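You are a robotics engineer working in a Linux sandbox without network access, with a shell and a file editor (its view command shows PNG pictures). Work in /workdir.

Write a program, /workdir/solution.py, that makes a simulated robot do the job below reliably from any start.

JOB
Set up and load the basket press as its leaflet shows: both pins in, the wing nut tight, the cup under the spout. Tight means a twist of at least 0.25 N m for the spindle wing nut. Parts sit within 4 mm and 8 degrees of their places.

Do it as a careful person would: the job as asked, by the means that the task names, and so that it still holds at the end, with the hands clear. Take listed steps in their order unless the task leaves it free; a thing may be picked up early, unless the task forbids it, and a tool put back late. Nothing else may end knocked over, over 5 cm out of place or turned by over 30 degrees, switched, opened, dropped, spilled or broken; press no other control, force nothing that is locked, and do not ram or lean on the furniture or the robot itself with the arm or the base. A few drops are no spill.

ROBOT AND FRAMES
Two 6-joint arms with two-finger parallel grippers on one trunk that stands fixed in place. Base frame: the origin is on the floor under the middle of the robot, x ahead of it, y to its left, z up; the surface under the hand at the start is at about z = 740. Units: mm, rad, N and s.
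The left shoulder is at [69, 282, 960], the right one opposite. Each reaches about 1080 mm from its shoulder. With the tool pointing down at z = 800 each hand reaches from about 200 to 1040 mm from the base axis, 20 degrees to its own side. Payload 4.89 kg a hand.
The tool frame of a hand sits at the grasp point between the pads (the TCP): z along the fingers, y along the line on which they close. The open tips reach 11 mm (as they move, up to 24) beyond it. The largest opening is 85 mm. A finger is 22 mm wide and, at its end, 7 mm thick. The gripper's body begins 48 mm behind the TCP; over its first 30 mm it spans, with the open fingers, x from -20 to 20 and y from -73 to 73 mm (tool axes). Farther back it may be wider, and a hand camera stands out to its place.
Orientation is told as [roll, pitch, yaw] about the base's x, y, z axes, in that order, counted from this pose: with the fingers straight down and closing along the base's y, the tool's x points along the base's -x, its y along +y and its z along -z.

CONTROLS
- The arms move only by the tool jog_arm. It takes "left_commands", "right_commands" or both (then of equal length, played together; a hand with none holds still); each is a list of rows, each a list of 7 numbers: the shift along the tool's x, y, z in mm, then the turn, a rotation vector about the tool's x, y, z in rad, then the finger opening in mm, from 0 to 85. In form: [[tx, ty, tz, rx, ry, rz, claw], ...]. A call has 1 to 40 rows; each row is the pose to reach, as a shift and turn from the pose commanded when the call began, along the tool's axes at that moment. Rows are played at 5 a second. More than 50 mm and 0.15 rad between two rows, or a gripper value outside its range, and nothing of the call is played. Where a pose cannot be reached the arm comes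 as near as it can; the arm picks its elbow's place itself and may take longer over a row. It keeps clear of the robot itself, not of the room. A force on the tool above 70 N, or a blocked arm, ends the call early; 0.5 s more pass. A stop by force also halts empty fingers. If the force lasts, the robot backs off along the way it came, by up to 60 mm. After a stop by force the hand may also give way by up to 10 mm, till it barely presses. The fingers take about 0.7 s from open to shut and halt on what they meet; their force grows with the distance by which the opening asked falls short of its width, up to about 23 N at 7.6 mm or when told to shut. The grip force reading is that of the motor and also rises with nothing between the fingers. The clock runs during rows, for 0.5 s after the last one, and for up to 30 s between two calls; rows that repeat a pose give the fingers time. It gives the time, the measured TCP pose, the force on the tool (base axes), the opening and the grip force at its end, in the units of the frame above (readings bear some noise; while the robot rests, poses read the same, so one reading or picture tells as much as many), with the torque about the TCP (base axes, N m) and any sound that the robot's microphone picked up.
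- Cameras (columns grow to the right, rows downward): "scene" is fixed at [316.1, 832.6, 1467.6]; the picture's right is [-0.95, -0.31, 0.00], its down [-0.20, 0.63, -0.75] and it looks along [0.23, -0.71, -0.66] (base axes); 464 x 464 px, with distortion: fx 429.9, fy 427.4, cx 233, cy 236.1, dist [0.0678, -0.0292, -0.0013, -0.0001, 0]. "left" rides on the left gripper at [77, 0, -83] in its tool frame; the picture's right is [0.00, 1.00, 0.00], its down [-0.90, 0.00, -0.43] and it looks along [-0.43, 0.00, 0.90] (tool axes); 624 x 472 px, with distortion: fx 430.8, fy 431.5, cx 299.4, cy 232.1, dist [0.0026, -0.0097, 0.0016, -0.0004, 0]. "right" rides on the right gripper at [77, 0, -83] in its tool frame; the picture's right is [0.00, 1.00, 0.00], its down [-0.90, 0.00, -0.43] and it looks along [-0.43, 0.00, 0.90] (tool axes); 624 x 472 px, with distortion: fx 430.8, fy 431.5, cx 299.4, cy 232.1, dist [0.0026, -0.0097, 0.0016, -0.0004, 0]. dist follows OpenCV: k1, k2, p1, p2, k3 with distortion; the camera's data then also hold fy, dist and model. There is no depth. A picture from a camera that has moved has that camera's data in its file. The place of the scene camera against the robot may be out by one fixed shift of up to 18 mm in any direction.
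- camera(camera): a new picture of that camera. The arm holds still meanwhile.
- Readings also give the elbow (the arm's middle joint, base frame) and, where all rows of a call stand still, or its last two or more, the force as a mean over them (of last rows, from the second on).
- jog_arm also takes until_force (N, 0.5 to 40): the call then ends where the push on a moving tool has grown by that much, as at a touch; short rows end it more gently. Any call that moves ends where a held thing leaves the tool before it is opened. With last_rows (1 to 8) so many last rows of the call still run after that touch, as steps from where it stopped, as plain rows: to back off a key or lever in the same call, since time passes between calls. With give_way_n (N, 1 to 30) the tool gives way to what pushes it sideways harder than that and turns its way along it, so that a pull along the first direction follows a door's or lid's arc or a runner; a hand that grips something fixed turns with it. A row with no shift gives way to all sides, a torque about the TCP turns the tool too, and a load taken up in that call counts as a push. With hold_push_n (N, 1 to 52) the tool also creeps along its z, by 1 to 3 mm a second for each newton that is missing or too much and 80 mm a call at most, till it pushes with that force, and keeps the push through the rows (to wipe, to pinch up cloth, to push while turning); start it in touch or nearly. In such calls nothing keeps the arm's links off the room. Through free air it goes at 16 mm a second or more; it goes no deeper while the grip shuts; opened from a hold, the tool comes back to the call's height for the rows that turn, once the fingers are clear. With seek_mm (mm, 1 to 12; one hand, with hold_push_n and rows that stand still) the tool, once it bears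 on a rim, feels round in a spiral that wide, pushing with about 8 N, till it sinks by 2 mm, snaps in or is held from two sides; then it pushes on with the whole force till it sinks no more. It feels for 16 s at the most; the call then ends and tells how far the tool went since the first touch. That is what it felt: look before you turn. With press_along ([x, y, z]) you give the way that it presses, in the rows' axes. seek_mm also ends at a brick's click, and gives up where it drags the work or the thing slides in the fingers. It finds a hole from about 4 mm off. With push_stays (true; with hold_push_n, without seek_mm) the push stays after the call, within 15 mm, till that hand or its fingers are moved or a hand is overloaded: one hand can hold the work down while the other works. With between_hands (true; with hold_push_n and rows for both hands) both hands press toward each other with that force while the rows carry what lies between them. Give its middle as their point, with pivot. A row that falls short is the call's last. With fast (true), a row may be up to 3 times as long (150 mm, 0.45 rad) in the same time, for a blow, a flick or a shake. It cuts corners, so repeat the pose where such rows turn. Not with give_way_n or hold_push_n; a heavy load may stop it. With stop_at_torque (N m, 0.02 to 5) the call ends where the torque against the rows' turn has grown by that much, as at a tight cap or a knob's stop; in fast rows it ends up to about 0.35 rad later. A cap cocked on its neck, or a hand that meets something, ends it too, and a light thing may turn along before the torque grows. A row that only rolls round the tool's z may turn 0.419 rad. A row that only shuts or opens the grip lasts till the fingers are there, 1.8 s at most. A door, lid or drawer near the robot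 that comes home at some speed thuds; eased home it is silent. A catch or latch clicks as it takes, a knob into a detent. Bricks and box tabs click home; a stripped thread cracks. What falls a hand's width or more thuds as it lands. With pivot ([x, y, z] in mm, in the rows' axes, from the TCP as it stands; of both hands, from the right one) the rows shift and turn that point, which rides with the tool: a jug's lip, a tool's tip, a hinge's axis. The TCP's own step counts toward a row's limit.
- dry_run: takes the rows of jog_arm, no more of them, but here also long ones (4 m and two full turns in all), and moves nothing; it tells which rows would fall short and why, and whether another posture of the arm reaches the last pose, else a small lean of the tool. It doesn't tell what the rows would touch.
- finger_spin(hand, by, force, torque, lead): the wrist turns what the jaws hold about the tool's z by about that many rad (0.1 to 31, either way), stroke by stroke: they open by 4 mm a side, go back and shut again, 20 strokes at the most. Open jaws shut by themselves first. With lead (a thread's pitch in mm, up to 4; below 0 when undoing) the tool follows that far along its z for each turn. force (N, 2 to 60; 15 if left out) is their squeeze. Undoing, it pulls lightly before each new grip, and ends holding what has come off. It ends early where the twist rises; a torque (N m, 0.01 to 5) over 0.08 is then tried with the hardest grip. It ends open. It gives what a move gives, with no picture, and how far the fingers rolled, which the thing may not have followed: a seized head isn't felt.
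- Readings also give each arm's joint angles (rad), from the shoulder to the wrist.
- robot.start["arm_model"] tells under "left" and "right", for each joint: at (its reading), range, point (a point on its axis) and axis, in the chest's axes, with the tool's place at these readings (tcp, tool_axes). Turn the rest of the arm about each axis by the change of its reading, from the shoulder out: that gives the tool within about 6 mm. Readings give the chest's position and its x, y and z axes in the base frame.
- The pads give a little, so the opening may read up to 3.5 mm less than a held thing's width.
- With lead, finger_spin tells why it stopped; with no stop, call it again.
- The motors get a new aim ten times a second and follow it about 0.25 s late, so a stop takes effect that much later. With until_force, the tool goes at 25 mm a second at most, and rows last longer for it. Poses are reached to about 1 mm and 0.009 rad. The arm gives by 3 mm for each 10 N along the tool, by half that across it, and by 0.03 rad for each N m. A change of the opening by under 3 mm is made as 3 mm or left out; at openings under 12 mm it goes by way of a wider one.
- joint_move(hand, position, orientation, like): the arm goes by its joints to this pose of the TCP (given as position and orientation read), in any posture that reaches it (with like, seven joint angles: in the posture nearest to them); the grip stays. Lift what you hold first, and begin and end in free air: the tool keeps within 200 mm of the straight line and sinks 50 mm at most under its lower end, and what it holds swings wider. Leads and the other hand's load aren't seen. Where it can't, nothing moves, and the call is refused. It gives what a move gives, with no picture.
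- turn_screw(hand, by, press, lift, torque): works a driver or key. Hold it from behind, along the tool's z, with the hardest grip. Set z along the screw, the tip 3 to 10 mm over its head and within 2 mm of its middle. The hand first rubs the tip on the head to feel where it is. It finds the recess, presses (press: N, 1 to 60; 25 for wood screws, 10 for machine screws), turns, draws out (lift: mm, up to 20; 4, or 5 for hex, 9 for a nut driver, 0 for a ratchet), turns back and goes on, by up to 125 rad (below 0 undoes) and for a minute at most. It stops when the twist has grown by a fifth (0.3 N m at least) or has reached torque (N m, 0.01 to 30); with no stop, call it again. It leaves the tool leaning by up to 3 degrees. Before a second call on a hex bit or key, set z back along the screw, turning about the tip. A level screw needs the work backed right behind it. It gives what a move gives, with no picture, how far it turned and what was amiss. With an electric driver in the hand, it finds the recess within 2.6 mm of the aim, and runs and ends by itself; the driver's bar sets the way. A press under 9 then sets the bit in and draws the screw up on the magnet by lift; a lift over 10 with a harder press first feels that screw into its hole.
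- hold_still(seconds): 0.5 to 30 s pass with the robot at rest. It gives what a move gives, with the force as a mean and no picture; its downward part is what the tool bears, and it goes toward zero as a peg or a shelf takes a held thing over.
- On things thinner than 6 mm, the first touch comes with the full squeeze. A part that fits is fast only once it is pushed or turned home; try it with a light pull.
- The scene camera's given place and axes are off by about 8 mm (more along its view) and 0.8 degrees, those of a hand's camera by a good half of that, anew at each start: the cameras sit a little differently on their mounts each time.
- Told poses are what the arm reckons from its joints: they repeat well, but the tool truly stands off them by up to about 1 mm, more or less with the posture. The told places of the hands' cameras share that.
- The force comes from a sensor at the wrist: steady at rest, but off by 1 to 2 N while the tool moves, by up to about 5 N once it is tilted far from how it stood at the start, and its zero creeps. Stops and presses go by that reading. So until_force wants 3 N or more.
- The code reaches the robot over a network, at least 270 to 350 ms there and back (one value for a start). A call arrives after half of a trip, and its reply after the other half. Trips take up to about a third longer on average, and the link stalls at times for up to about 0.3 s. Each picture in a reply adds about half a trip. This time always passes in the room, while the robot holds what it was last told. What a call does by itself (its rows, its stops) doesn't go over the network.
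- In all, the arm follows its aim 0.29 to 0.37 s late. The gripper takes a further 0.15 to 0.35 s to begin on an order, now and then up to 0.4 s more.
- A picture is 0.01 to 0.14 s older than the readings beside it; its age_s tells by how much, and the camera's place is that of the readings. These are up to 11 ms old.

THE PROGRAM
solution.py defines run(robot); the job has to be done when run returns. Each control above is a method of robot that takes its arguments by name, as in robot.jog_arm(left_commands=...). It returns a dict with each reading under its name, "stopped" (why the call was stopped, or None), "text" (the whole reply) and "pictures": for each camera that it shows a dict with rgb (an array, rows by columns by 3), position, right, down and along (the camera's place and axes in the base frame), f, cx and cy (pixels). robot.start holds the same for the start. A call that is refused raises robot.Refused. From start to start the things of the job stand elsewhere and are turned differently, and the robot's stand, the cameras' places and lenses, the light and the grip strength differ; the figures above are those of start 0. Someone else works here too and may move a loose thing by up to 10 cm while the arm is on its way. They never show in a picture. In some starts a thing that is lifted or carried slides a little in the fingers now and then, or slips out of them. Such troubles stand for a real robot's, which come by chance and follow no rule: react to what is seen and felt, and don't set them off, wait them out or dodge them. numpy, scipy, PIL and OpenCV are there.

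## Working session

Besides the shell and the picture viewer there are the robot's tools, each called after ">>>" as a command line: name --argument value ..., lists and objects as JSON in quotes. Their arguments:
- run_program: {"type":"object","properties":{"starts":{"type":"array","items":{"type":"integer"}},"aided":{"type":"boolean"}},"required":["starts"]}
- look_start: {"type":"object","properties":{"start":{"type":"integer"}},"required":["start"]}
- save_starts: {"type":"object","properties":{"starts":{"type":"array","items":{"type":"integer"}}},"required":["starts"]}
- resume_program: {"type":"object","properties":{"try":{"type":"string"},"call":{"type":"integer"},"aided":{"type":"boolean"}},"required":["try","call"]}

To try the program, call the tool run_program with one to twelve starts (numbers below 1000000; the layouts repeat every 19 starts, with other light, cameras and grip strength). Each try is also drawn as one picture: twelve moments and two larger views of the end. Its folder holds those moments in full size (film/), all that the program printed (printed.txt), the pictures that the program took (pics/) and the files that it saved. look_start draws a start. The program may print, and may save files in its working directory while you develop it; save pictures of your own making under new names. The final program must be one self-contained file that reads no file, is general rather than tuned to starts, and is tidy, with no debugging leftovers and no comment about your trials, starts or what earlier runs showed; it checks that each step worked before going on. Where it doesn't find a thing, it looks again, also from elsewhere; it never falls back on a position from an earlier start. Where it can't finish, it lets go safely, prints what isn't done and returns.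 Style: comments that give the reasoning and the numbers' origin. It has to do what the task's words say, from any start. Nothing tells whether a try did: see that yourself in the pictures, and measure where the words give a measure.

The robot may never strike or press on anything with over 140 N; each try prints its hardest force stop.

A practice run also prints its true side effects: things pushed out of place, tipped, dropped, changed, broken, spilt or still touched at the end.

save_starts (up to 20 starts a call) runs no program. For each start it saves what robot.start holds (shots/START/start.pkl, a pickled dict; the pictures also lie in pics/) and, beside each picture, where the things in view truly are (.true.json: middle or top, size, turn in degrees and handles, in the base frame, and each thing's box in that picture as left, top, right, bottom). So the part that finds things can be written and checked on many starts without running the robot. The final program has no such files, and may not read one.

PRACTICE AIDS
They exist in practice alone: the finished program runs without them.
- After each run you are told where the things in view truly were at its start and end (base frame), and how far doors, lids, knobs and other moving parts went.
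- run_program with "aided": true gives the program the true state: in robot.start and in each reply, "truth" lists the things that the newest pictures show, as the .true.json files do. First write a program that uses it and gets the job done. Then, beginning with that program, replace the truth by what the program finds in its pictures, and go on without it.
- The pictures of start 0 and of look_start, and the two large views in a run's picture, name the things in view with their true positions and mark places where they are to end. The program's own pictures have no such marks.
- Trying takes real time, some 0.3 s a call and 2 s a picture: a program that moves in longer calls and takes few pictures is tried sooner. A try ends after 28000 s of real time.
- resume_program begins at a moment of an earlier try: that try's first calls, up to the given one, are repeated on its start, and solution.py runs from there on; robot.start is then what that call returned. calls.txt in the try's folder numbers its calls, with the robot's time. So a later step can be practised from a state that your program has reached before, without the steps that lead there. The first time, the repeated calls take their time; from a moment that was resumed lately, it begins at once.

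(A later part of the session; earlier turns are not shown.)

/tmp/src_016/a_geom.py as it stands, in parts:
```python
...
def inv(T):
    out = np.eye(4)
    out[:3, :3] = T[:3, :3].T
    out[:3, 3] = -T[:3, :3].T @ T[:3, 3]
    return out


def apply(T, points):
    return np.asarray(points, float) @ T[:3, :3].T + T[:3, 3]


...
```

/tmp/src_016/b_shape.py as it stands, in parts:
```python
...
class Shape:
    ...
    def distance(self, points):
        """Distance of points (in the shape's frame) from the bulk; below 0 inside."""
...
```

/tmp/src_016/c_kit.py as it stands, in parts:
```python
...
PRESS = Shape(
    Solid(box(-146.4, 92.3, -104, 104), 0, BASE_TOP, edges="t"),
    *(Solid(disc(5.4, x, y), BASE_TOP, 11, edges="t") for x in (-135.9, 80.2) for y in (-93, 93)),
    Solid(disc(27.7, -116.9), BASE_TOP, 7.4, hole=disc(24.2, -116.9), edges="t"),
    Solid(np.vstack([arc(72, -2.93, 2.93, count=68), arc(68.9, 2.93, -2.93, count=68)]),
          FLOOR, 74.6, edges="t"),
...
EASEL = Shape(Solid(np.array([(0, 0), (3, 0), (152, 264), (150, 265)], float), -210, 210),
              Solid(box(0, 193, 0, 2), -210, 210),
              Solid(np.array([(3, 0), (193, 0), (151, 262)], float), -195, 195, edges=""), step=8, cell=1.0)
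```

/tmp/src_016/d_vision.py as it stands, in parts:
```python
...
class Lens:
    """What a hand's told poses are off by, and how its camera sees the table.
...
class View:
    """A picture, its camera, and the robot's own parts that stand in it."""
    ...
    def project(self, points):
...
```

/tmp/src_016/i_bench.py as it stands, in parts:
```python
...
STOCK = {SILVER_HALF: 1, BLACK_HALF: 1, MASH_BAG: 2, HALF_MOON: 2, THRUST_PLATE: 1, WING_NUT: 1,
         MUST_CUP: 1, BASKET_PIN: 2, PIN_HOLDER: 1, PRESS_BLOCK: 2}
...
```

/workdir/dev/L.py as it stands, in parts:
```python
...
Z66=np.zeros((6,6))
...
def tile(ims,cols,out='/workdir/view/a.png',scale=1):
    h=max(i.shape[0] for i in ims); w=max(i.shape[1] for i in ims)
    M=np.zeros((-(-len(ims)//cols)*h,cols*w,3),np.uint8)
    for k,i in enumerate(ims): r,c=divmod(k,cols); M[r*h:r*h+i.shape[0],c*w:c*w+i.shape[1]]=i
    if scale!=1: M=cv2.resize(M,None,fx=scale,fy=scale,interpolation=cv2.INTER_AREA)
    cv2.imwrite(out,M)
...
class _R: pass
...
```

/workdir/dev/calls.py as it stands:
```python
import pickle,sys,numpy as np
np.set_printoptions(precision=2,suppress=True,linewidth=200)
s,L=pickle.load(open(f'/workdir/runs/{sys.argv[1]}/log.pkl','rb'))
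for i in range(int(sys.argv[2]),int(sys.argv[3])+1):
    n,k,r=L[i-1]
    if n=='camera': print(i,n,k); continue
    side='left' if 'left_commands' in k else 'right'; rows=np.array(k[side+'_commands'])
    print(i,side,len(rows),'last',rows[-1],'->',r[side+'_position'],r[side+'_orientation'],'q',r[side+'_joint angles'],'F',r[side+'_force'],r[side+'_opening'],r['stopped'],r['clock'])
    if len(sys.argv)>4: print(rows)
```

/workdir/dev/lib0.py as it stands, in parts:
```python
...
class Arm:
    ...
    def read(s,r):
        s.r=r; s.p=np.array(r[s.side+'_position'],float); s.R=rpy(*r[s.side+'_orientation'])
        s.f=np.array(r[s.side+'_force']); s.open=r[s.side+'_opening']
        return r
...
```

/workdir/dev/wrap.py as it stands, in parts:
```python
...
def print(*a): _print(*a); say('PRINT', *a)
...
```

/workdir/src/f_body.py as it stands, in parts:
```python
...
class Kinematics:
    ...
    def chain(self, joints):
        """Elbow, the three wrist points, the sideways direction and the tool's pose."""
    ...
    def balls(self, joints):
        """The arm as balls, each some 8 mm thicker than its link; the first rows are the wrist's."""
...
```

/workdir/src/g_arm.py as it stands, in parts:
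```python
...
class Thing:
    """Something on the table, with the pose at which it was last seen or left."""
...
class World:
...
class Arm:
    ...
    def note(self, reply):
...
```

>>> run_program --starts '[57,60,61,64]' --aided true

```text
start 57: the program ran to its end; ended at 667 s after 232 calls; force stops 1, the hardest at 74 N; side effects: bp plate is still touched; bp nut was dropped, not set down; bp bag2 was dropped, not set down; bp cup was dropped, not set down; bp bag1 was dropped, not set down; bp plate was dropped, not set down; picture: runs/017_start57/film.png
truly, at the start (base frame, mm): black-hooped basket half middle [758.0, 398.0, 776.0], turned -54.0 degrees; silver-hooped basket half middle [613.0, 275.0, 776.0], turned 85.0 degrees; basket pin middle [798.0, -199.0, 747.0], turned -80.0 degrees; mash bag middle [494.0, 273.0, 766.0], turned -139.0 degrees; half-moon board middle [517.0, -110.0, 747.0], turned -90.0 degrees; press block middle [364.0, 52.0, 753.0], turned 55.0 degrees; basket pin middle [496.0, -271.0, 747.0], turned 52.0 degrees; mash bag middle [405.0, 446.0, 766.0], turned 180.0 degrees; half-moon board middle [409.0, -186.0, 747.0], turned -22.0 degrees; press block middle [436.0, -92.0, 753.0], turned 141.0 degrees; thrust plate middle [603.0, -199.0, 751.0], turned -15.0 degrees; must cup middle [576.0, 452.0, 761.0], turned 137.0 degrees; spindle wing nut middle [638.0, -101.0, 752.0], turned -62.0 degrees; pin block middle [715.0, -255.0, 751.0], turned -90.0 degrees; press leaflet middle [878.0, 63.0, 873.0], turned -89.0 degrees
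truly, at the end (base frame, mm): black-hooped basket half middle [847.0, 413.0, 774.0], turned -115.0 degrees; silver-hooped basket half middle [538.0, 332.0, 774.0], turned 33.0 degrees; basket pin middle [302.0, 216.0, 747.0], turned 104.0 degrees; mash bag middle [539.0, 209.0, 764.0], turned 22.0 degrees; half-moon board middle [494.0, -120.0, 747.0], turned -85.0 degrees; press block middle [361.0, 60.0, 753.0], turned 49.0 degrees; basket pin middle [496.0, -271.0, 747.0], turned 52.0 degrees; mash bag middle [481.0, -38.0, 773.0], turned 71.0 degrees; half-moon board middle [218.0, -405.0, 747.0], turned 29.0 degrees; press block middle [431.0, -116.0, 753.0], turned 133.0 degrees; thrust plate middle [179.0, -124.0, 752.0], turned -11.0 degrees; must cup middle [507.0, 462.0, 761.0], turned -171.0 degrees; spindle wing nut middle [401.0, -467.0, 753.0], turned -110.0 degrees; siphon leaflet middle [571.0, -560.0, 873.0], turned 90.0 degrees; filter plate middle [475.0, 650.0, 746.0], turned -90.0 degrees; thrust collar middle [495.0, 525.0, 744.0], turned -90.0 degrees
Not done: black-hooped half, silver-hooped half, first pin, second pin, back mash bag, front mash bag, back board, front board, first block, second block, thrust plate, wing nut, cup

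start 60: the program ran to its end; ended at 754 s after 254 calls; force stops 0; side effects: bp nut was dropped, not set down; bp bag1 was dropped, not set down; bp cup was dropped, not set down; picture: runs/017_start60/film.png
truly, at the start (base frame, mm): black-hooped basket half middle [710.0, 289.0, 776.0], turned -89.0 degrees; silver-hooped basket half middle [533.0, 288.0, 776.0], turned 116.0 degrees; basket pin middle [835.0, -265.0, 747.0], turned -126.0 degrees; mash bag middle [409.0, 196.0, 766.0], turned 99.0 degrees; half-moon board middle [658.0, -96.0, 747.0], turned -35.0 degrees; press block middle [450.0, 78.0, 753.0], turned 0.0 degrees; basket pin middle [535.0, -111.0, 747.0], turned -167.0 degrees; mash bag middle [336.0, 462.0, 766.0], turned -68.0 degrees; half-moon board middle [414.0, -173.0, 747.0], turned 24.0 degrees; press block middle [419.0, -29.0, 753.0], turned -20.0 degrees; thrust plate middle [543.0, -199.0, 751.0], turned -107.0 degrees; must cup middle [561.0, 500.0, 761.0], turned 62.0 degrees; spindle wing nut middle [895.0, -112.0, 752.0], turned 87.0 degrees; thrust collar middle [495.0, 575.0, 744.0], turned -90.0 degrees
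truly, at the end (base frame, mm): black-hooped basket half middle [660.0, 111.0, 842.0], turned -90.0 degrees; silver-hooped basket half middle [609.0, 110.0, 842.0], turned 90.0 degrees; basket pin middle [186.0, 118.0, 747.0], turned -98.0 degrees; mash bag middle [567.0, 195.0, 774.0], turned -80.0 degrees; half-moon board middle [658.0, -96.0, 747.0], turned -35.0 degrees; press block middle [395.0, -246.0, 751.0], turned -63.0 degrees; basket pin middle [535.0, -111.0, 747.0], turned -167.0 degrees; mash bag middle [336.0, 462.0, 766.0], turned -68.0 degrees; half-moon board middle [497.0, -420.0, 768.0], turned 164.0 degrees; press block middle [215.0, -416.0, 751.0], turned 30.0 degrees; thrust plate middle [594.0, -249.0, 751.0], turned -108.0 degrees; must cup middle [604.0, 350.0, 763.0], turned -40.0 degrees; spindle wing nut middle [269.0, -115.0, 752.0], turned -121.0 degrees; siphon leaflet middle [571.0, -510.0, 873.0], turned 90.0 degrees; thrust collar middle [495.0, 575.0, 744.0], turned -90.0 degrees; filter plate middle [475.0, 700.0, 746.0], turned -90.0 degrees
Not done: first pin, second pin, back mash bag, front mash bag, back board, front board, first block, second block, thrust plate, wing nut, cup

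start 61: the program ran to its end; ended at 704 s after 250 calls; force stops 0; side effects: sf nut2 was pushed out of place; bp cup was dropped, not set down; bp plate was dropped, not set down; bp bag2 was dropped, not set down; bp bag1 was dropped, not set down; picture: runs/017_start61/film.png
truly, at the start (base frame, mm): black-hooped basket half middle [738.0, 351.0, 776.0], turned 48.0 degrees; silver-hooped basket half middle [591.0, 252.0, 776.0], turned 99.0 degrees; basket pin middle [500.0, -277.0, 747.0], turned -87.0 degrees; mash bag middle [461.0, 135.0, 766.0], turned -156.0 degrees; half-moon board middle [423.0, -69.0, 747.0], turned 12.0 degrees; press block middle [610.0, -208.0, 753.0], turned 152.0 degrees; basket pin middle [672.0, -194.0, 747.0], turned 16.0 degrees; mash bag middle [444.0, 391.0, 766.0], turned -133.0 degrees; half-moon board middle [456.0, -179.0, 747.0], turned 9.0 degrees; press block middle [399.0, 32.0, 753.0], turned -59.0 degrees; thrust plate middle [377.0, -310.0, 751.0], turned -170.0 degrees; must cup middle [554.0, 420.0, 761.0], turned 85.0 degrees; spindle wing nut middle [784.0, -416.0, 752.0], turned -174.0 degrees; star nut middle [639.0, 475.0, 750.0], turned -90.0 degrees; star nut middle [721.0, 475.0, 750.0], turned -90.0 degrees; thrust collar middle [577.0, 475.0, 744.0], turned -90.0 degrees
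truly, at the end (base frame, mm): black-hooped basket half middle [738.0, 436.0, 774.0], turned -42.0 degrees; silver-hooped basket half middle [540.0, 289.0, 774.0], turned 5.0 degrees; basket pin middle [500.0, -277.0, 747.0], turned -87.0 degrees; mash bag middle [401.0, 300.0, 764.0], turned -58.0 degrees; half-moon board middle [468.0, 167.0, 747.0], turned -140.0 degrees; press block middle [687.0, 170.0, 753.0], turned 120.0 degrees; basket pin middle [323.0, 237.0, 747.0], turned 120.0 degrees; mash bag middle [397.0, 488.0, 766.0], turned -62.0 degrees; half-moon board middle [426.0, -180.0, 747.0], turned 9.0 degrees; press block middle [875.0, 399.0, 753.0], turned 48.0 degrees; thrust plate middle [213.0, 257.0, 751.0], turned 10.0 degrees; must cup middle [363.0, 151.0, 761.0], turned 82.0 degrees; spindle wing nut middle [747.0, -55.0, 753.0], turned 19.0 degrees; siphon leaflet middle [571.0, -610.0, 873.0], turned 90.0 degrees; filter plate middle [475.0, 600.0, 746.0], turned -90.0 degrees; thrust collar middle [495.0, 475.0, 744.0], turned -90.0 degrees
Not done: black-hooped half, silver-hooped half, first pin, second pin, back mash bag, front mash bag, back board, front board, first block, second block, thrust plate, wing nut, cup

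start 64: the program ran to its end; ended at 672 s after 229 calls; force stops 0; side effects: bp cup was dropped, not set down; bp bag2 was dropped, not set down; bp plate was dropped, not set down; bp nut was dropped, not set down; picture: runs/017_start64/film.png
truly, at the start (base frame, mm): black-hooped basket half middle [663.0, 368.0, 776.0], turned -15.0 degrees; silver-hooped basket half middle [592.0, 210.0, 776.0], turned 138.0 degrees; basket pin middle [704.0, -344.0, 747.0], turned 171.0 degrees; mash bag middle [417.0, 171.0, 766.0], turned -60.0 degrees; half-moon board middle [412.0, -15.0, 747.0], turned 74.0 degrees; press block middle [806.0, -353.0, 753.0], turned -108.0 degrees; basket pin middle [559.0, -142.0, 747.0], turned -86.0 degrees; mash bag middle [410.0, 327.0, 766.0], turned -85.0 degrees; half-moon board middle [368.0, -205.0, 747.0], turned 146.0 degrees; press block middle [571.0, -287.0, 753.0], turned -55.0 degrees; thrust plate middle [687.0, -82.0, 751.0], turned -134.0 degrees; must cup middle [521.0, 357.0, 761.0], turned 38.0 degrees; spindle wing nut middle [822.0, -233.0, 752.0], turned -143.0 degrees; press leaflet middle [867.0, 60.0, 873.0], turned -91.0 degrees
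truly, at the end (base frame, mm): black-hooped basket half middle [740.0, 418.0, 774.0], turned -48.0 degrees; silver-hooped basket half middle [528.0, 294.0, 779.0], turned 76.0 degrees; basket pin middle [500.0, -208.0, 747.0], turned -132.0 degrees; mash bag middle [365.0, 221.0, 766.0], turned -58.0 degrees; half-moon board middle [383.0, -16.0, 747.0], turned 74.0 degrees; press block middle [502.0, -277.0, 751.0], turned 85.0 degrees; basket pin middle [559.0, -142.0, 747.0], turned -86.0 degrees; mash bag middle [541.0, 306.0, 771.0], turned 75.0 degrees; half-moon board middle [406.0, 312.0, 747.0], turned 119.0 degrees; press block middle [571.0, -287.0, 753.0], turned -55.0 degrees; must cup middle [424.0, -395.0, 761.0], turned 82.0 degrees; spindle wing nut middle [534.0, 143.0, 761.0], turned -98.0 degrees; siphon leaflet middle [571.0, -560.0, 873.0], turned 90.0 degrees; thrust collar middle [495.0, 525.0, 744.0], turned -90.0 degrees
Not done: black-hooped half, silver-hooped half, first pin, second pin, back mash bag, front mash bag, back board, front board, first block, second block, thrust plate, wing nut, cup
```

```bash
cd /workdir; grep -hE "DRY" runs/017_start57/trace.txt | cut -c1-700; for s in 57 60 61 64; do echo == $s; grep -E -A4 "DRAG " runs/017_start$s/trace.txt | cut -c1-200;  grep -E "DROP|DRAGGED|ARMPIC|\] x |limit" runs/017_start$s/trace.txt | cut -c1-170; done
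```

```text
[52 181s] DRY {'stopped': None, 'text': 'every row is in reach', 'every row is in reach': '', 'truth': [{'name': 'black-hooped basket half', 'centre': [758.0, 398.0, 776.0], 'size': [170.0, 68.0, 72.0], 'yaw': -54.0, 'tilt': 0, 'foot_top_z': [740.0, 812.0]}, {'name': 'silver-hooped basket half', 'centre': [613.0, 275.0, 776.0], 'size': [170.0, 68.0, 72.0], 'yaw': 85.0, 'tilt': 0, 'foot_top_z': [740.0, 812.0]}, {'name': 'basket pin', 'centre': [798.0, -199.0, 747.0], 'size': [14.0, 14.0, 50.0], 'yaw': -80.0, 'tilt': 90, 'foot_top_z': [740.0, 754.0]}, {'name': 'mash bag', 'centre': [494.0, 273.0, 766.0], 'size': [100.0, 49.0, 52.0], 'yaw': -139.0, 'tilt': 0, 'foot_top_z': [740.0, 792.0]}, {'na
[53 181s] DRY {'stopped': None, 'text': 'right hand would fall short: row 1, 2 (row 1: joint 3 at its end (1 is at the shoulder); short by 86.0 mm and 0.0 rad; no clear posture reaches the last pose from here)', 'right hand would fall short': 'row 1, 2 (row 1: joint 3 at its end (1 is at the shoulder); short by 86.0 mm and 0.0 rad; no clear posture reaches the last pose from here)', 'truth': [{'name': 'black-hooped basket half', 'centre': [758.0, 398.0, 776.0], 'size': [170.0, 68.0, 72.0], 'yaw': -54.0, 'tilt': 0, 'foot_top_z': [740.0, 812.0]}, {'name': 'silver-hooped basket half', 'centre': [613.0, 275.0, 776.0], 'size': [170.0, 68.0, 72.0], 'yaw': 85.0, 'tilt': 0, 'foot_top_z': [740.0, 812
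[54 181s] DRY {'stopped': None, 'text': 'right hand would fall short: row 1 (row 1: joint 3 at its end (1 is at the shoulder); short by 1.0 mm and 0.14 rad; no clear posture reaches the last pose from here; it does with the tool turned by [0.367, -0.105, 0.349] rad about the base axes)', 'right hand would fall short': 'row 1 (row 1: joint 3 at its end (1 is at the shoulder); short by 1.0 mm and 0.14 rad; no clear posture reaches the last pose from here; it does with the tool turned by [0.367, -0.105, 0.349] rad about the base axes)', 'truth': [{'name': 'black-hooped basket half', 'centre': [758.0, 398.0, 776.0], 'size': [170.0, 68.0, 72.0], 'yaw': -54.0, 'tilt': 0, 'foot_top_z': [740.0, 812.
[55 181s] DRY {'stopped': None, 'text': 'every row is in reach', 'every row is in reach': '', 'truth': [{'name': 'black-hooped basket half', 'centre': [758.0, 398.0, 776.0], 'size': [170.0, 68.0, 72.0], 'yaw': -54.0, 'tilt': 0, 'foot_top_z': [740.0, 812.0]}, {'name': 'silver-hooped basket half', 'centre': [613.0, 275.0, 776.0], 'size': [170.0, 68.0, 72.0], 'yaw': 85.0, 'tilt': 0, 'foot_top_z': [740.0, 812.0]}, {'name': 'basket pin', 'centre': [798.0, -199.0, 747.0], 'size': [14.0, 14.0, 50.0], 'yaw': -80.0, 'tilt': 90, 'foot_top_z': [740.0, 754.0]}, {'name': 'mash bag', 'centre': [494.0, 273.0, 766.0], 'size': [100.0, 49.0, 52.0], 'yaw': -139.0, 'tilt': 0, 'foot_top_z': [740.0, 792.0]}, {'na
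== 57
[55 181s] DRAG 10.934091065913204 left [ 516.93 -109.55 747.09] [ 504.1 -109.55 778.66] [ 0. 131.3 0. ] [ 0.75 0. -0.66]
[58 196s] ERR [-0.1 0.4 0.1] TRUE [517.0, -110.0, 747.0] yaw -90.0 tilt 0
[59 200s] jog_arm left 14 {'until_force': 4} [ 505.4 -109.4 778.4] F [1.8 1.5 1.2] T [-0.05 0.26 -0.12] op 0.0 23.8 stopped in row 14 (left hand): the force on the tool changed by as muc
[59 200s] stopped in row 14 (left hand): the force on the tool changed by as much as was asked; the commanded pose now lies on the row's line, as far along as the tool got [ 0.1 -0.31 -0.16] [1.8 1.5 
[60 202s] [-28.09 -0.25 -0.17] [4.5 0.9 6.6]
[62 204s] DRAGGED ERR [26.9 0.4 0.1] TRUE [490.0, -110.0, 747.0] yaw -93.0 tilt 0
[63 208s] jog_arm left 30 {} [630.2 93. 910.6] F [ 0.9 -5.2 -0.8] T [-0.1 0.18 -0.03] op 85.1 1.3 stopped in row 10 (left hand): the force on the tool passed its limit
[78 257s] x high <= 0
[87 277s] x high <= 0
[109 340s] DROP 2 pin [324.8 174.8 747.09] ([302.0, 216.0, 747.0], 104.0, 90)
[127 387s] DROP 4 mash bag [492.49 59.22 740.09] ([481.0, -38.0, 773.0], 71.0, 107)
[144 430s] DROP 5 mash bag [502.51 147.84 740.09] ([537.0, 208.0, 765.0], 22.0, 90)
[162 483s] DROP 6 half-moon board [ 355.53 -300. 740.09] ([218.0, -405.0, 747.0], 29.0, 0)
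[172 506s] x a pose is not clear
[176 512s] x the press block is not where it had been
[194 561s] DROP 10 thrust plate [ 370. -300. 740.09] ([179.0, -125.0, 752.0], -10.0, 31)
[213 619s] DROP 11 wing nut [ 330. -260. 740.09] ([401.0, -467.0, 753.0], -110.0, 90)
[231 663s] DROP 12 cup [370. 340. 740.09] ([507.0, 462.0, 761.0], -171.0, 0)
== 60
[55 178s] DRAG 6.2469163281277815 left [657.38 -95.57 747.18] [647.18 -90.45 778.75] [ 39.13 126.51 -17.71] [ 0.62 -0.42 -0.66]
[58 192s] ERR [-0.6 0.4 0.2] TRUE [658.0, -96.0, 747.0] yaw -35.0 tilt 0
[59 197s] jog_arm left 15 {'until_force': 4} [644.7 -83.8 793.4] F [ 0.9 -0.9 1.1] T [ 0.2 0.24 -0.01] op 0.0 24.1 stopped in row 15 (left hand): the arm was blocked (forearm on somethi
[59 197s] stopped in row 15 (left hand): the arm was blocked (forearm on something outside); the commanded pose is now the measured one [-3.67 4.96 14.95] [ 0.9 -0.9 1.1]
[60 200s] [-33.67 4.93 8.65] [ 1.2 -1. 1. ]
[62 201s] DRAGGED ERR [-0.6 0.4 0.2] TRUE [658.0, -96.0, 747.0] yaw -35.0 tilt 0
[130 390s] DROP 2 pin [531.19 56.75 740.18] ([535.0, -111.0, 747.0], -167.0, 90)
[148 435s] DROP 4 mash bag [551.98 224.65 740.18] ([567.0, 195.0, 774.0], -80.0, 0)
[151 441s] x the mash bag is not where it had been
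[169 496s] DROP 6 half-moon board [ 330. -274.47 740.18] ([497.0, -420.0, 768.0], 164.0, 90)
[189 555s] DROP 8 press block [ 370. -340. 740.18] ([395.0, -246.0, 751.0], -63.0, 90)
[208 612s] DROP 9 press block [ 330. -340. 740.18] ([395.0, -246.0, 751.0], -63.0, 90)
[217 639s] x the thrust plate is not between the pads
[236 701s] DROP 11 wing nut [330. 20. 740.18] ([269.0, -115.0, 752.0], -121.0, 0)
[253 747s] DROP 12 cup [650. 420. 740.18] ([604.0, 350.0, 763.0], -40.0, 87)
== 61
[55 179s] DRAG 6.246915148319658 left [ 456.64 -179.26 747.17] [ 445.59 -180.76 778.74] [ 0. 131.3 0. ] [ 0.75 0. -0.66]
[58 194s] ERR [ 0.6 -0.3 0.2] TRUE [456.0, -179.0, 747.0] yaw 9.0 tilt 0
[59 198s] jog_arm left 15 {'until_force': 4} [ 445.8 -181.3 778. ] F [ 0.7 -0.8 1.8] T [0.09 0.13 0.11] op 0.0 16.7 stopped in row 15 (left hand): the force on the tool changed by as muc
[59 198s] stopped in row 15 (left hand): the force on the tool changed by as much as was asked; the commanded pose now lies on the row's line, as far along as the tool got [ 0.35 -0.57 -0.03] [ 0.7 -0
[60 201s] [-29.35 -1.28 -0.04] [ 3.2 -1.2 5.3]
[62 203s] DRAGGED ERR [30.6 0.7 0.2] TRUE [426.0, -180.0, 747.0] yaw 9.0 tilt 0
[77 250s] x high <= 0
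[86 268s] x high <= 0
[108 327s] DROP 2 pin [335.2 94.8 747.17] ([241.0, 261.0, 747.0], 99.0, 90)
[126 367s] DROP 4 mash bag [387.92 482.08 740.17] ([397.0, 488.0, 766.0], -62.0, 0)
[143 416s] DROP 5 mash bag [344.65 260. 740.17] ([401.0, 299.0, 764.0], -59.0, 90)
[160 460s] DROP 6 half-moon board [558.28 68.17 740.17] ([468.0, 167.0, 747.0], -140.0, 0)
[178 507s] DROP 8 press block [890. 420. 740.17] ([875.0, 399.0, 753.0], 48.0, 180)
[195 548s] DROP 9 press block [573.19 128.85 740.17] ([687.0, 170.0, 753.0], 120.0, 0)
[213 595s] DROP 10 thrust plate [561.27 83.08 740.17] ([213.0, 257.0, 751.0], 10.0, 180)
[232 656s] DROP 11 wing nut [656.17 58.05 740.17] ([747.0, -55.0, 753.0], 19.0, 90)
[249 698s] DROP 12 cup [330. 140. 740.17] ([363.0, 151.0, 761.0], 82.0, 0)
== 64
[54 178s] DRAG 7.247289264753886 left [411.91 -15.36 747.04] [402.08 -15.78 778.6 ] [ 0. 131.3 0. ] [ 0.75 0. -0.66]
[57 192s] ERR [-0.1 -0.4 0. ] TRUE [412.0, -15.0, 747.0] yaw 74.0 tilt 0
[58 196s] jog_arm left 15 {'until_force': 4} [402.9 -14.8 777.3] F [ 1.1 -0.1 1. ] T [-0.05 0.16 0.02] op 0.0 27.7 stopped in row 15 (left hand): the force on the tool changed by as muc
[58 196s] stopped in row 15 (left hand): the force on the tool changed by as much as was asked; the commanded pose now lies on the row's line, as far along as the tool got [ 0.8 0.39 -0.36] [ 1.1 -0.1
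[59 199s] [-29.02 -0. -0.4 ] [2.9 0.1 4.9]
[61 201s] DRAGGED ERR [28.9 0.6 0. ] TRUE [383.0, -16.0, 747.0] yaw 74.0 tilt 0
[76 246s] x high <= 0
[85 267s] x high <= 0
[106 320s] DROP 2 pin [ 284.8 -105.2 747.04] ([500.0, -208.0, 747.0], -132.0, 90)
[125 373s] DROP 4 mash bag [635.04 169.84 740.04] ([510.0, 253.0, 773.0], 75.0, 89)
[133 392s] x the mash bag is not between the pads
[150 440s] DROP 6 half-moon board [311.95 441.95 740.04] ([406.0, 312.0, 747.0], 119.0, 180)
[170 503s] DROP 8 press block [527.62 10.37 740.04] ([502.0, -277.0, 751.0], 85.0, 90)
[173 509s] x the press block needs another grasp
[190 551s] DROP 10 thrust plate [810. 380. 740.04] ([766.0, 511.0, 751.0], 139.0, 0)
[208 598s] DROP 11 wing nut [527.78 -7.91 740.04] ([534.0, 143.0, 761.0], -98.0, 90)
[228 667s] DROP 12 cup [ 330. -300. 740.04] ([424.0, -395.0, 761.0], 82.0, 180)
```

```bash
cd /workdir; python dev/calls.py 017_start60 59 60; cat > /tmp/a.py <<'E'
exec(open('/workdir/dev/L.py').read())
s,L=pickle.load(open('/workdir/runs/017_start60/log.pkl','rb')); r=_R(); r.start=s; w=World(740.); w.unseen=0; a=Arm(r,'left',w); K=a.kinematics
S=pickle.load(open('/workdir/runs/017_start60/state0.pkl','rb')) if os.path.exists('/workdir/runs/017_start60/state0.pkl') else None
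kinds=list(STOCK)
w.things=[Thing(PRESS if k=='P' else EASEL if k=='E' else kinds[k].shape,T,None if isinstance(k,str) else kinds[k],m) for k,T,m,p in S['things']]
a.note(L[58][2]); e,f,s2,t,inw,T=K.chain(a.joints); print(e,f,s2,t); wr,l=K.balls(a.joints)
for th in w.things:
    for nm,b in (('wrist',wr),('links',l)):
        d=th.shape.distance(apply(inv(th.pose),b[:,:3]))-b[:,3]
        if d.min()<60: print(th.kind.name if th.kind else 'x',th.middle,nm,d.min(),b[d.argmin()])
E
python /tmp/a.py; grep -E "ARMPIC|armpic" runs/017*/trace.txt
```

```text
59 left 15 last [44.54 -1.6  36.18  0.    0.    0.    0.  ] -> [644.7, -83.8, 793.4] [0.0, -0.861, -0.593] q [0.518, 0.897, 0.0, 1.777, 3.533, 1.513, -0.049] F [0.9, -0.9, 1.1] 0.0 stopped in row 15 (left hand): the arm was blocked (forearm on something outside); the commanded pose is now the measured one 197.4
60 left 6 last [ 16.15 -16.84 -18.85   0.     0.     0.     0.  ] -> [614.7, -83.9, 787.1] [0.0, -0.861, -0.593] q [0.546, 0.888, 0.0, 1.84, 3.587, 1.534, -0.031] F [1.2, -1.0, 1.0] 0.0 None 199.6
[ 345.15  249.33 1225.18] [498.65 161.85 875.29] [435.81  51.59 875.29] [492.52  19.27 950.97]
x [607.75 109.78 838.33] wrist 31.32612136108267 [498.65 161.85 875.29  50.  ]
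x [607.75 109.78 838.33] links 29.32612136108267 [498.65 161.85 875.29  52.  ]
silver-hooped half [533.29 288.21 775.98] links 44.35947398589167 [508.55 179.23 875.29  52.  ]
mash bag [408.96 195.75 766.18] wrist 53.062532507907235 [482.94 134.29 875.29  50.  ]
mash bag [408.96 195.75 766.18] links 56.284253472469814 [498.65 161.85 875.29  52.  ]
press block [449.93  78.16 753.18] wrist 45.451425156685346 [424.46  58.06 860.15  50.  ]
press block [419.92 -28.76 753.18] wrist 56.98511511947018 [424.46  58.06 860.15  50.  ]
runs/017_start57/trace.txt:[51 181s] no armpic a pose lies out of reach
runs/017_start57/trace.txt:[51 181s] no armpic a pose lies out of reach
runs/017_start60/trace.txt:[51 178s] no armpic a pose lies out of reach
runs/017_start60/trace.txt:[51 178s] no armpic a pose lies out of reach
runs/017_start61/trace.txt:[51 179s] no armpic a pose lies out of reach
runs/017_start61/trace.txt:[51 179s] no armpic a pose lies out of reach
runs/017_start64/trace.txt:[50 178s] no armpic a pose lies out of reach
runs/017_start64/trace.txt:[50 178s] no armpic a pose lies out of reach
```

View /workdir/runs/017_start60/film.png

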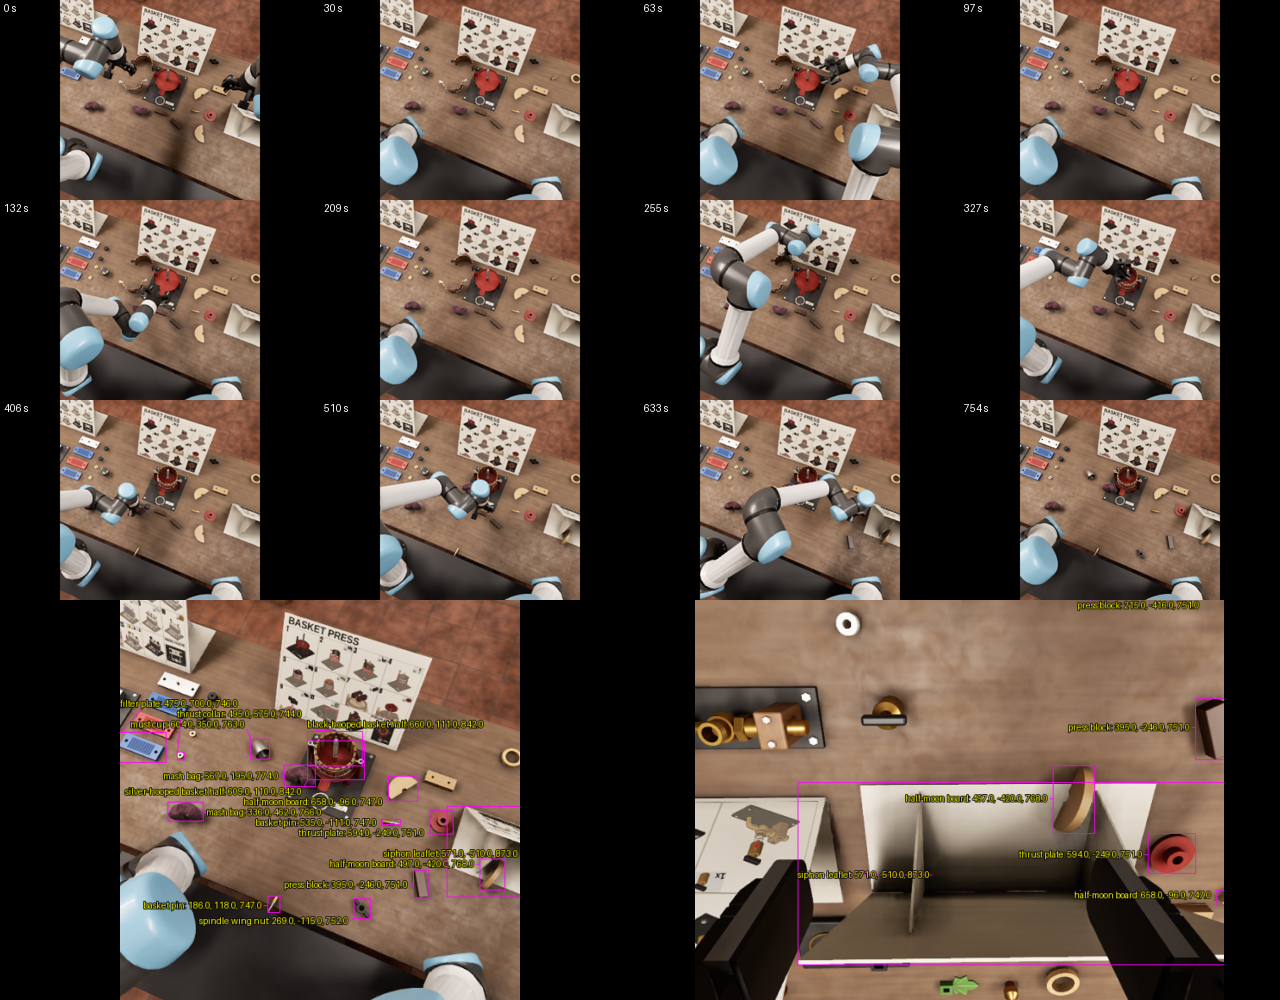

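```bash
cd /workdir; ls runs/017_start60/film; cat runs/017_start60/calls.txt | sed -n '36,42p;56,64p' | cut -c1-150; cat > /tmp/a.py <<'E'
exec(open('/workdir/dev/L.py').read())
s,L=pickle.load(open('/workdir/runs/017_start60/log.pkl','rb')); r=_R(); r.start=s; w=World(740.); A=[Arm(r,k,w) for k in ('left','right')]
v=View(s['pictures']['scene'],Lens(),Z66); ims=[]
F=sorted(glob.glob('/workdir/runs/017_start60/film/*'))
for f,t in zip(F,(0,30,63,97,132,209,255,327,406,510,633,754)):
    if t not in (132,255,406,633): continue
    rep=min((l[2] for l in L if 'left_position' in l[2]),key=lambda r:abs(r['clock']-t)); print(f,t,rep['clock'])
    im=cv2.imread(f); k=700/im.shape[0]; sc=700/464; im=cv2.resize(im,None,fx=k,fy=k,interpolation=cv2.INTER_CUBIC)
    for a in A:
        a.note(rep); wr,l=a.kinematics.balls(a.joints)
        m=np.zeros(im.shape[:2],np.uint8)
        for b in np.vstack([wr,l[:17]]):
            d=apply(inv(v.pose),b[:3])[2]
            if d>100: cv2.circle(m,tuple(np.rint(v.project(b[:3])*sc).astype(int).tolist()),int(b[3]*v.focal[0]/d*sc),255,-1)
        cv2.drawContours(im,cv2.findContours(m,cv2.RETR_LIST,1)[0],-1,(0,255,0),1)
        for p in a.kinematics.chain(a.joints)[:4]: cv2.circle(im,tuple(np.rint(v.project(p)*sc).astype(int).tolist()),3,(0,0,255),-1)
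    ims.append(im)
tile(ims,2)
E
python /tmp/a.py
```

```text
00_0s.png
01_30s.png
02_63s.png
03_97s.png
04_132s.png
05_209s.png
06_255s.png
07_327s.png
08_406s.png
09_510s.png
10_633s.png
11_754s.png
36 89.8 s camera
37 97.2 s jog_arm
38 102.2 s jog_arm
39 102.5 s camera
40 108.7 s jog_arm
41 109.0 s camera
42 117.6 s jog_arm
56 184.6 s jog_arm
57 192.1 s jog_arm
58 192.4 s camera
59 197.4 s jog_arm
60 199.6 s jog_arm
61 201.3 s jog_arm
62 201.6 s camera
63 208.9 s jog_arm
64 213.5 s jog_arm
/workdir/runs/017_start60/film/04_132s.png 132 131.8
/workdir/runs/017_start60/film/06_255s.png 255 254.9
/workdir/runs/017_start60/film/08_406s.png 406 406.2
/workdir/runs/017_start60/film/10_633s.png 633 633.4
```

View /workdir/view/a.png

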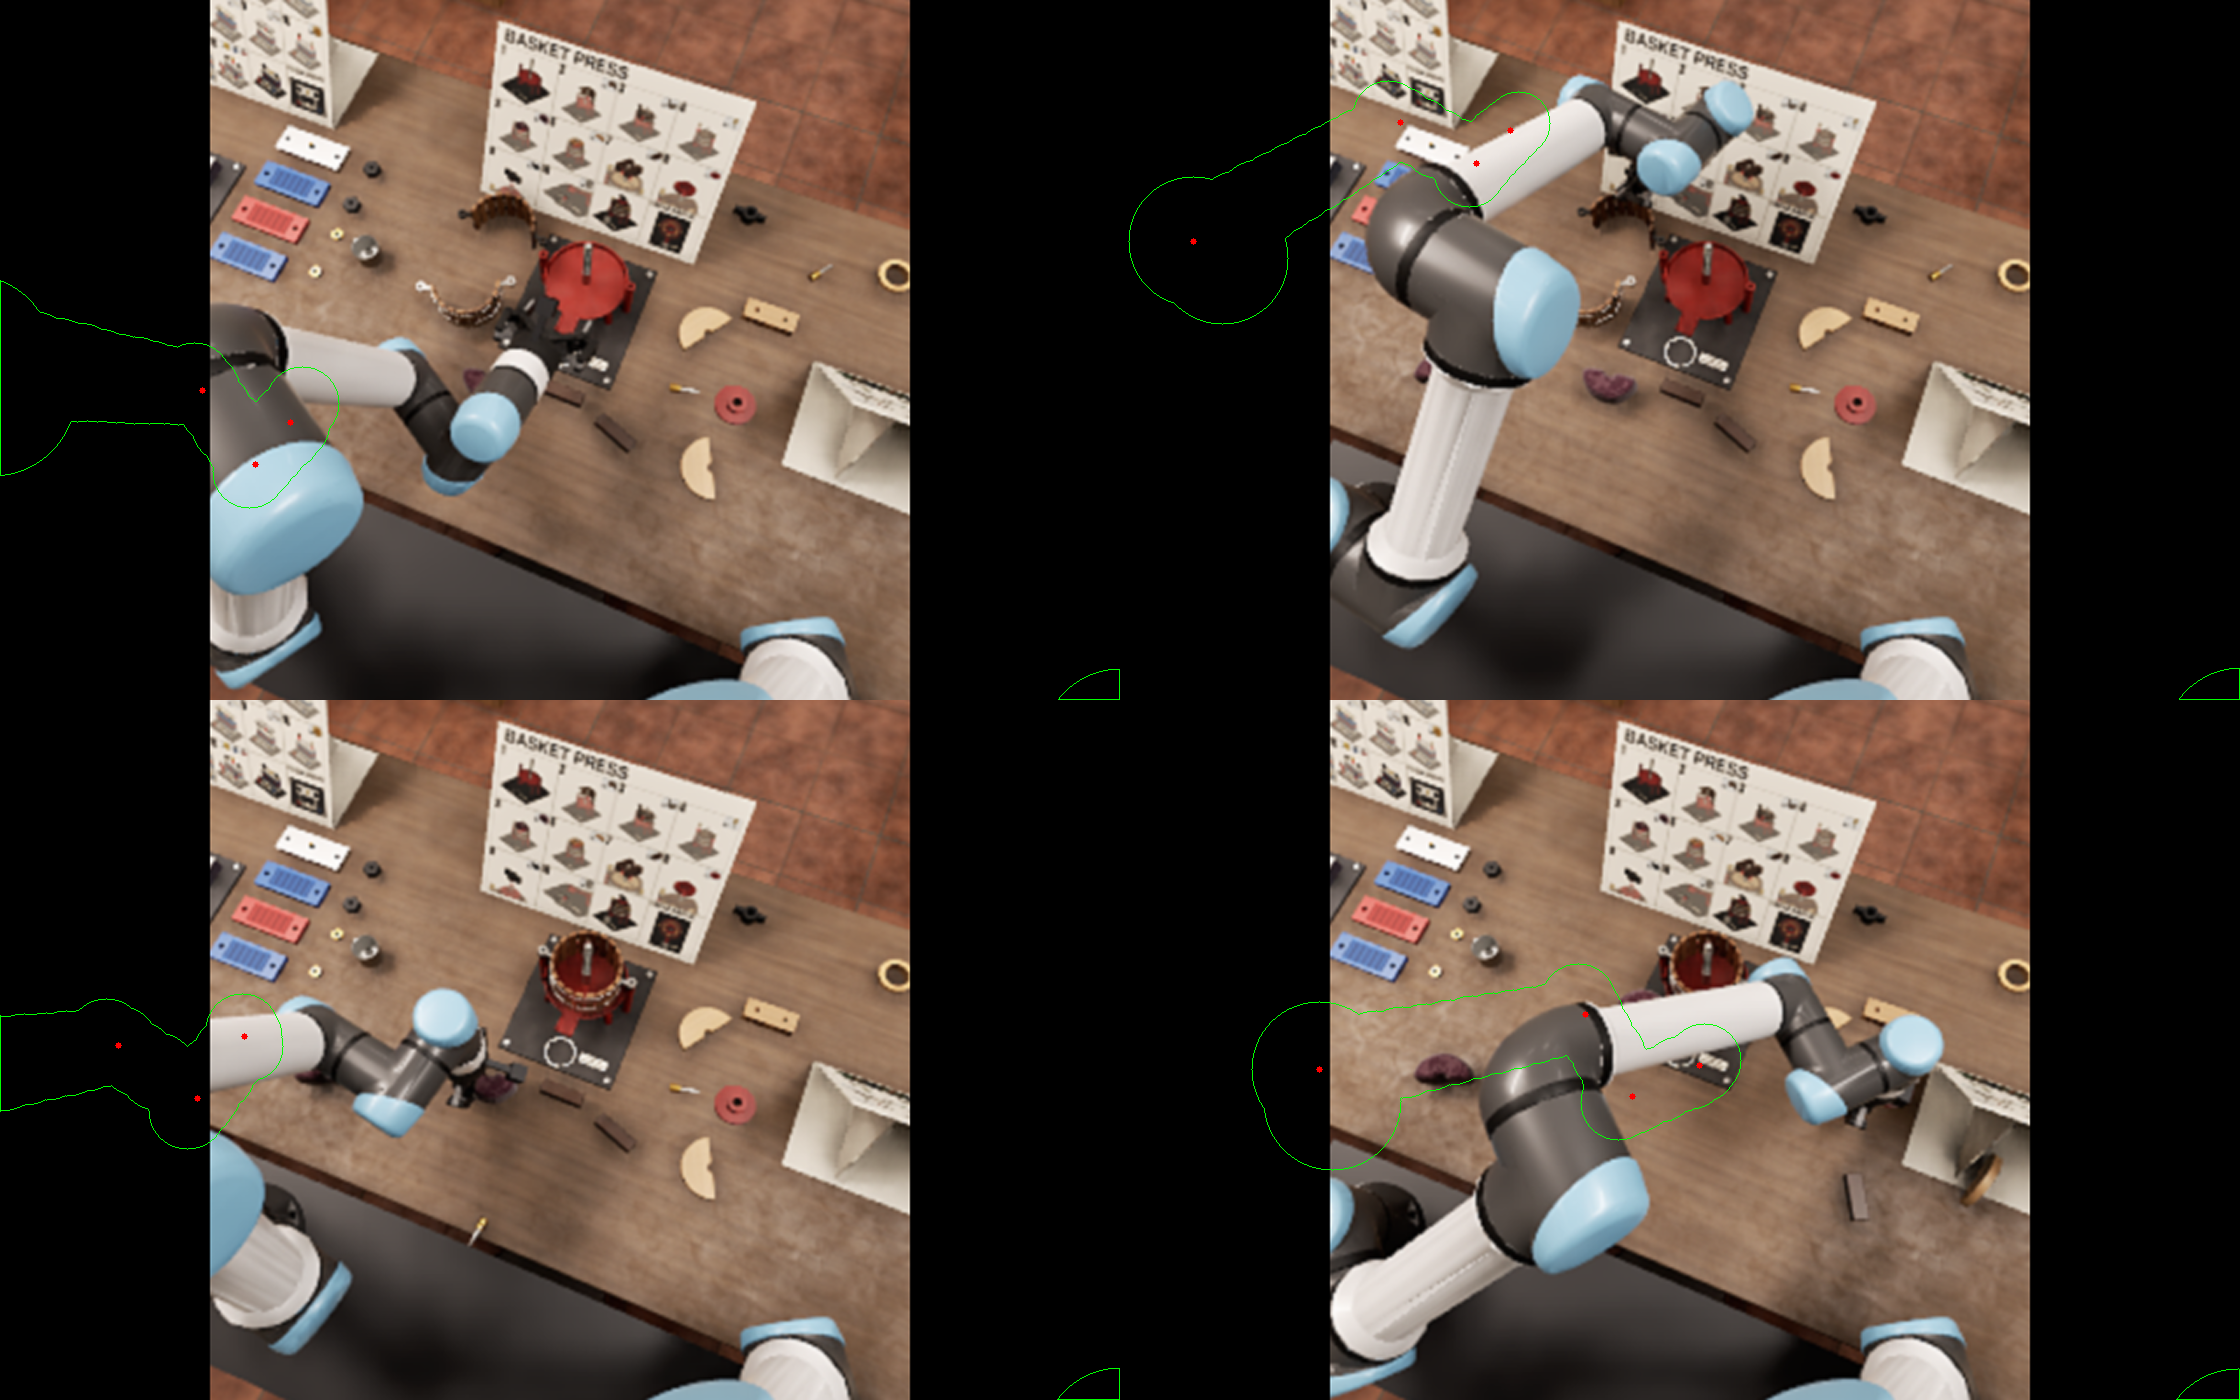

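```bash
cd /workdir && ls && wc -l src/*.py && ls dev && ls runs | tail -30
```

```text
dev
pics
runs
shots
solution.py
src
start0
view
    94 src/a_geom.py
   141 src/b_shape.py
    67 src/c_kit.py
   247 src/d_vision.py
   198 src/e_find.py
   128 src/f_body.py
   275 src/g_arm.py
   264 src/h_plan.py
   169 src/i_bench.py
   387 src/j_job.py
  1970 total
L.py
b1.py
b2.py
b3.py
build.py
c1.py
c2.py
c3.py
c4.py
c5.py
cal0.pkl
cal1.pkl
calls.py
e1.py
e2.py
e3.py
ed.py
f1.py
f2.py
fake.py
grip.py
lib0.py
log.pkl
log0.pkl
log1.pkl
map.py
meas.py
meas2.py
meas3.py
montage.py
shapes_try.py
slips.py
surv
survey.py
t1.py
t10.py
t11.py
t2.py
t3.py
t4.py
t5.py
t6.py
t7.py
t8.py
t9.py
tk.py
tr.py
vis0.py
wrap.py
x_drop.py
x_nut.py
x_nut2.py
012_start3
013_start3
014_start3
015_start19
015_start20
015_start21
015_start22
015_start23
015_start24
015_start25
015_start26
015_start27
015_start28
015_start29
015_start30
016_start38
016_start41
016_start42
016_start45
016_start46
016_start47
016_start48
016_start49
016_start51
016_start53
016_start54
017_start57
017_start60
017_start61
017_start64
```

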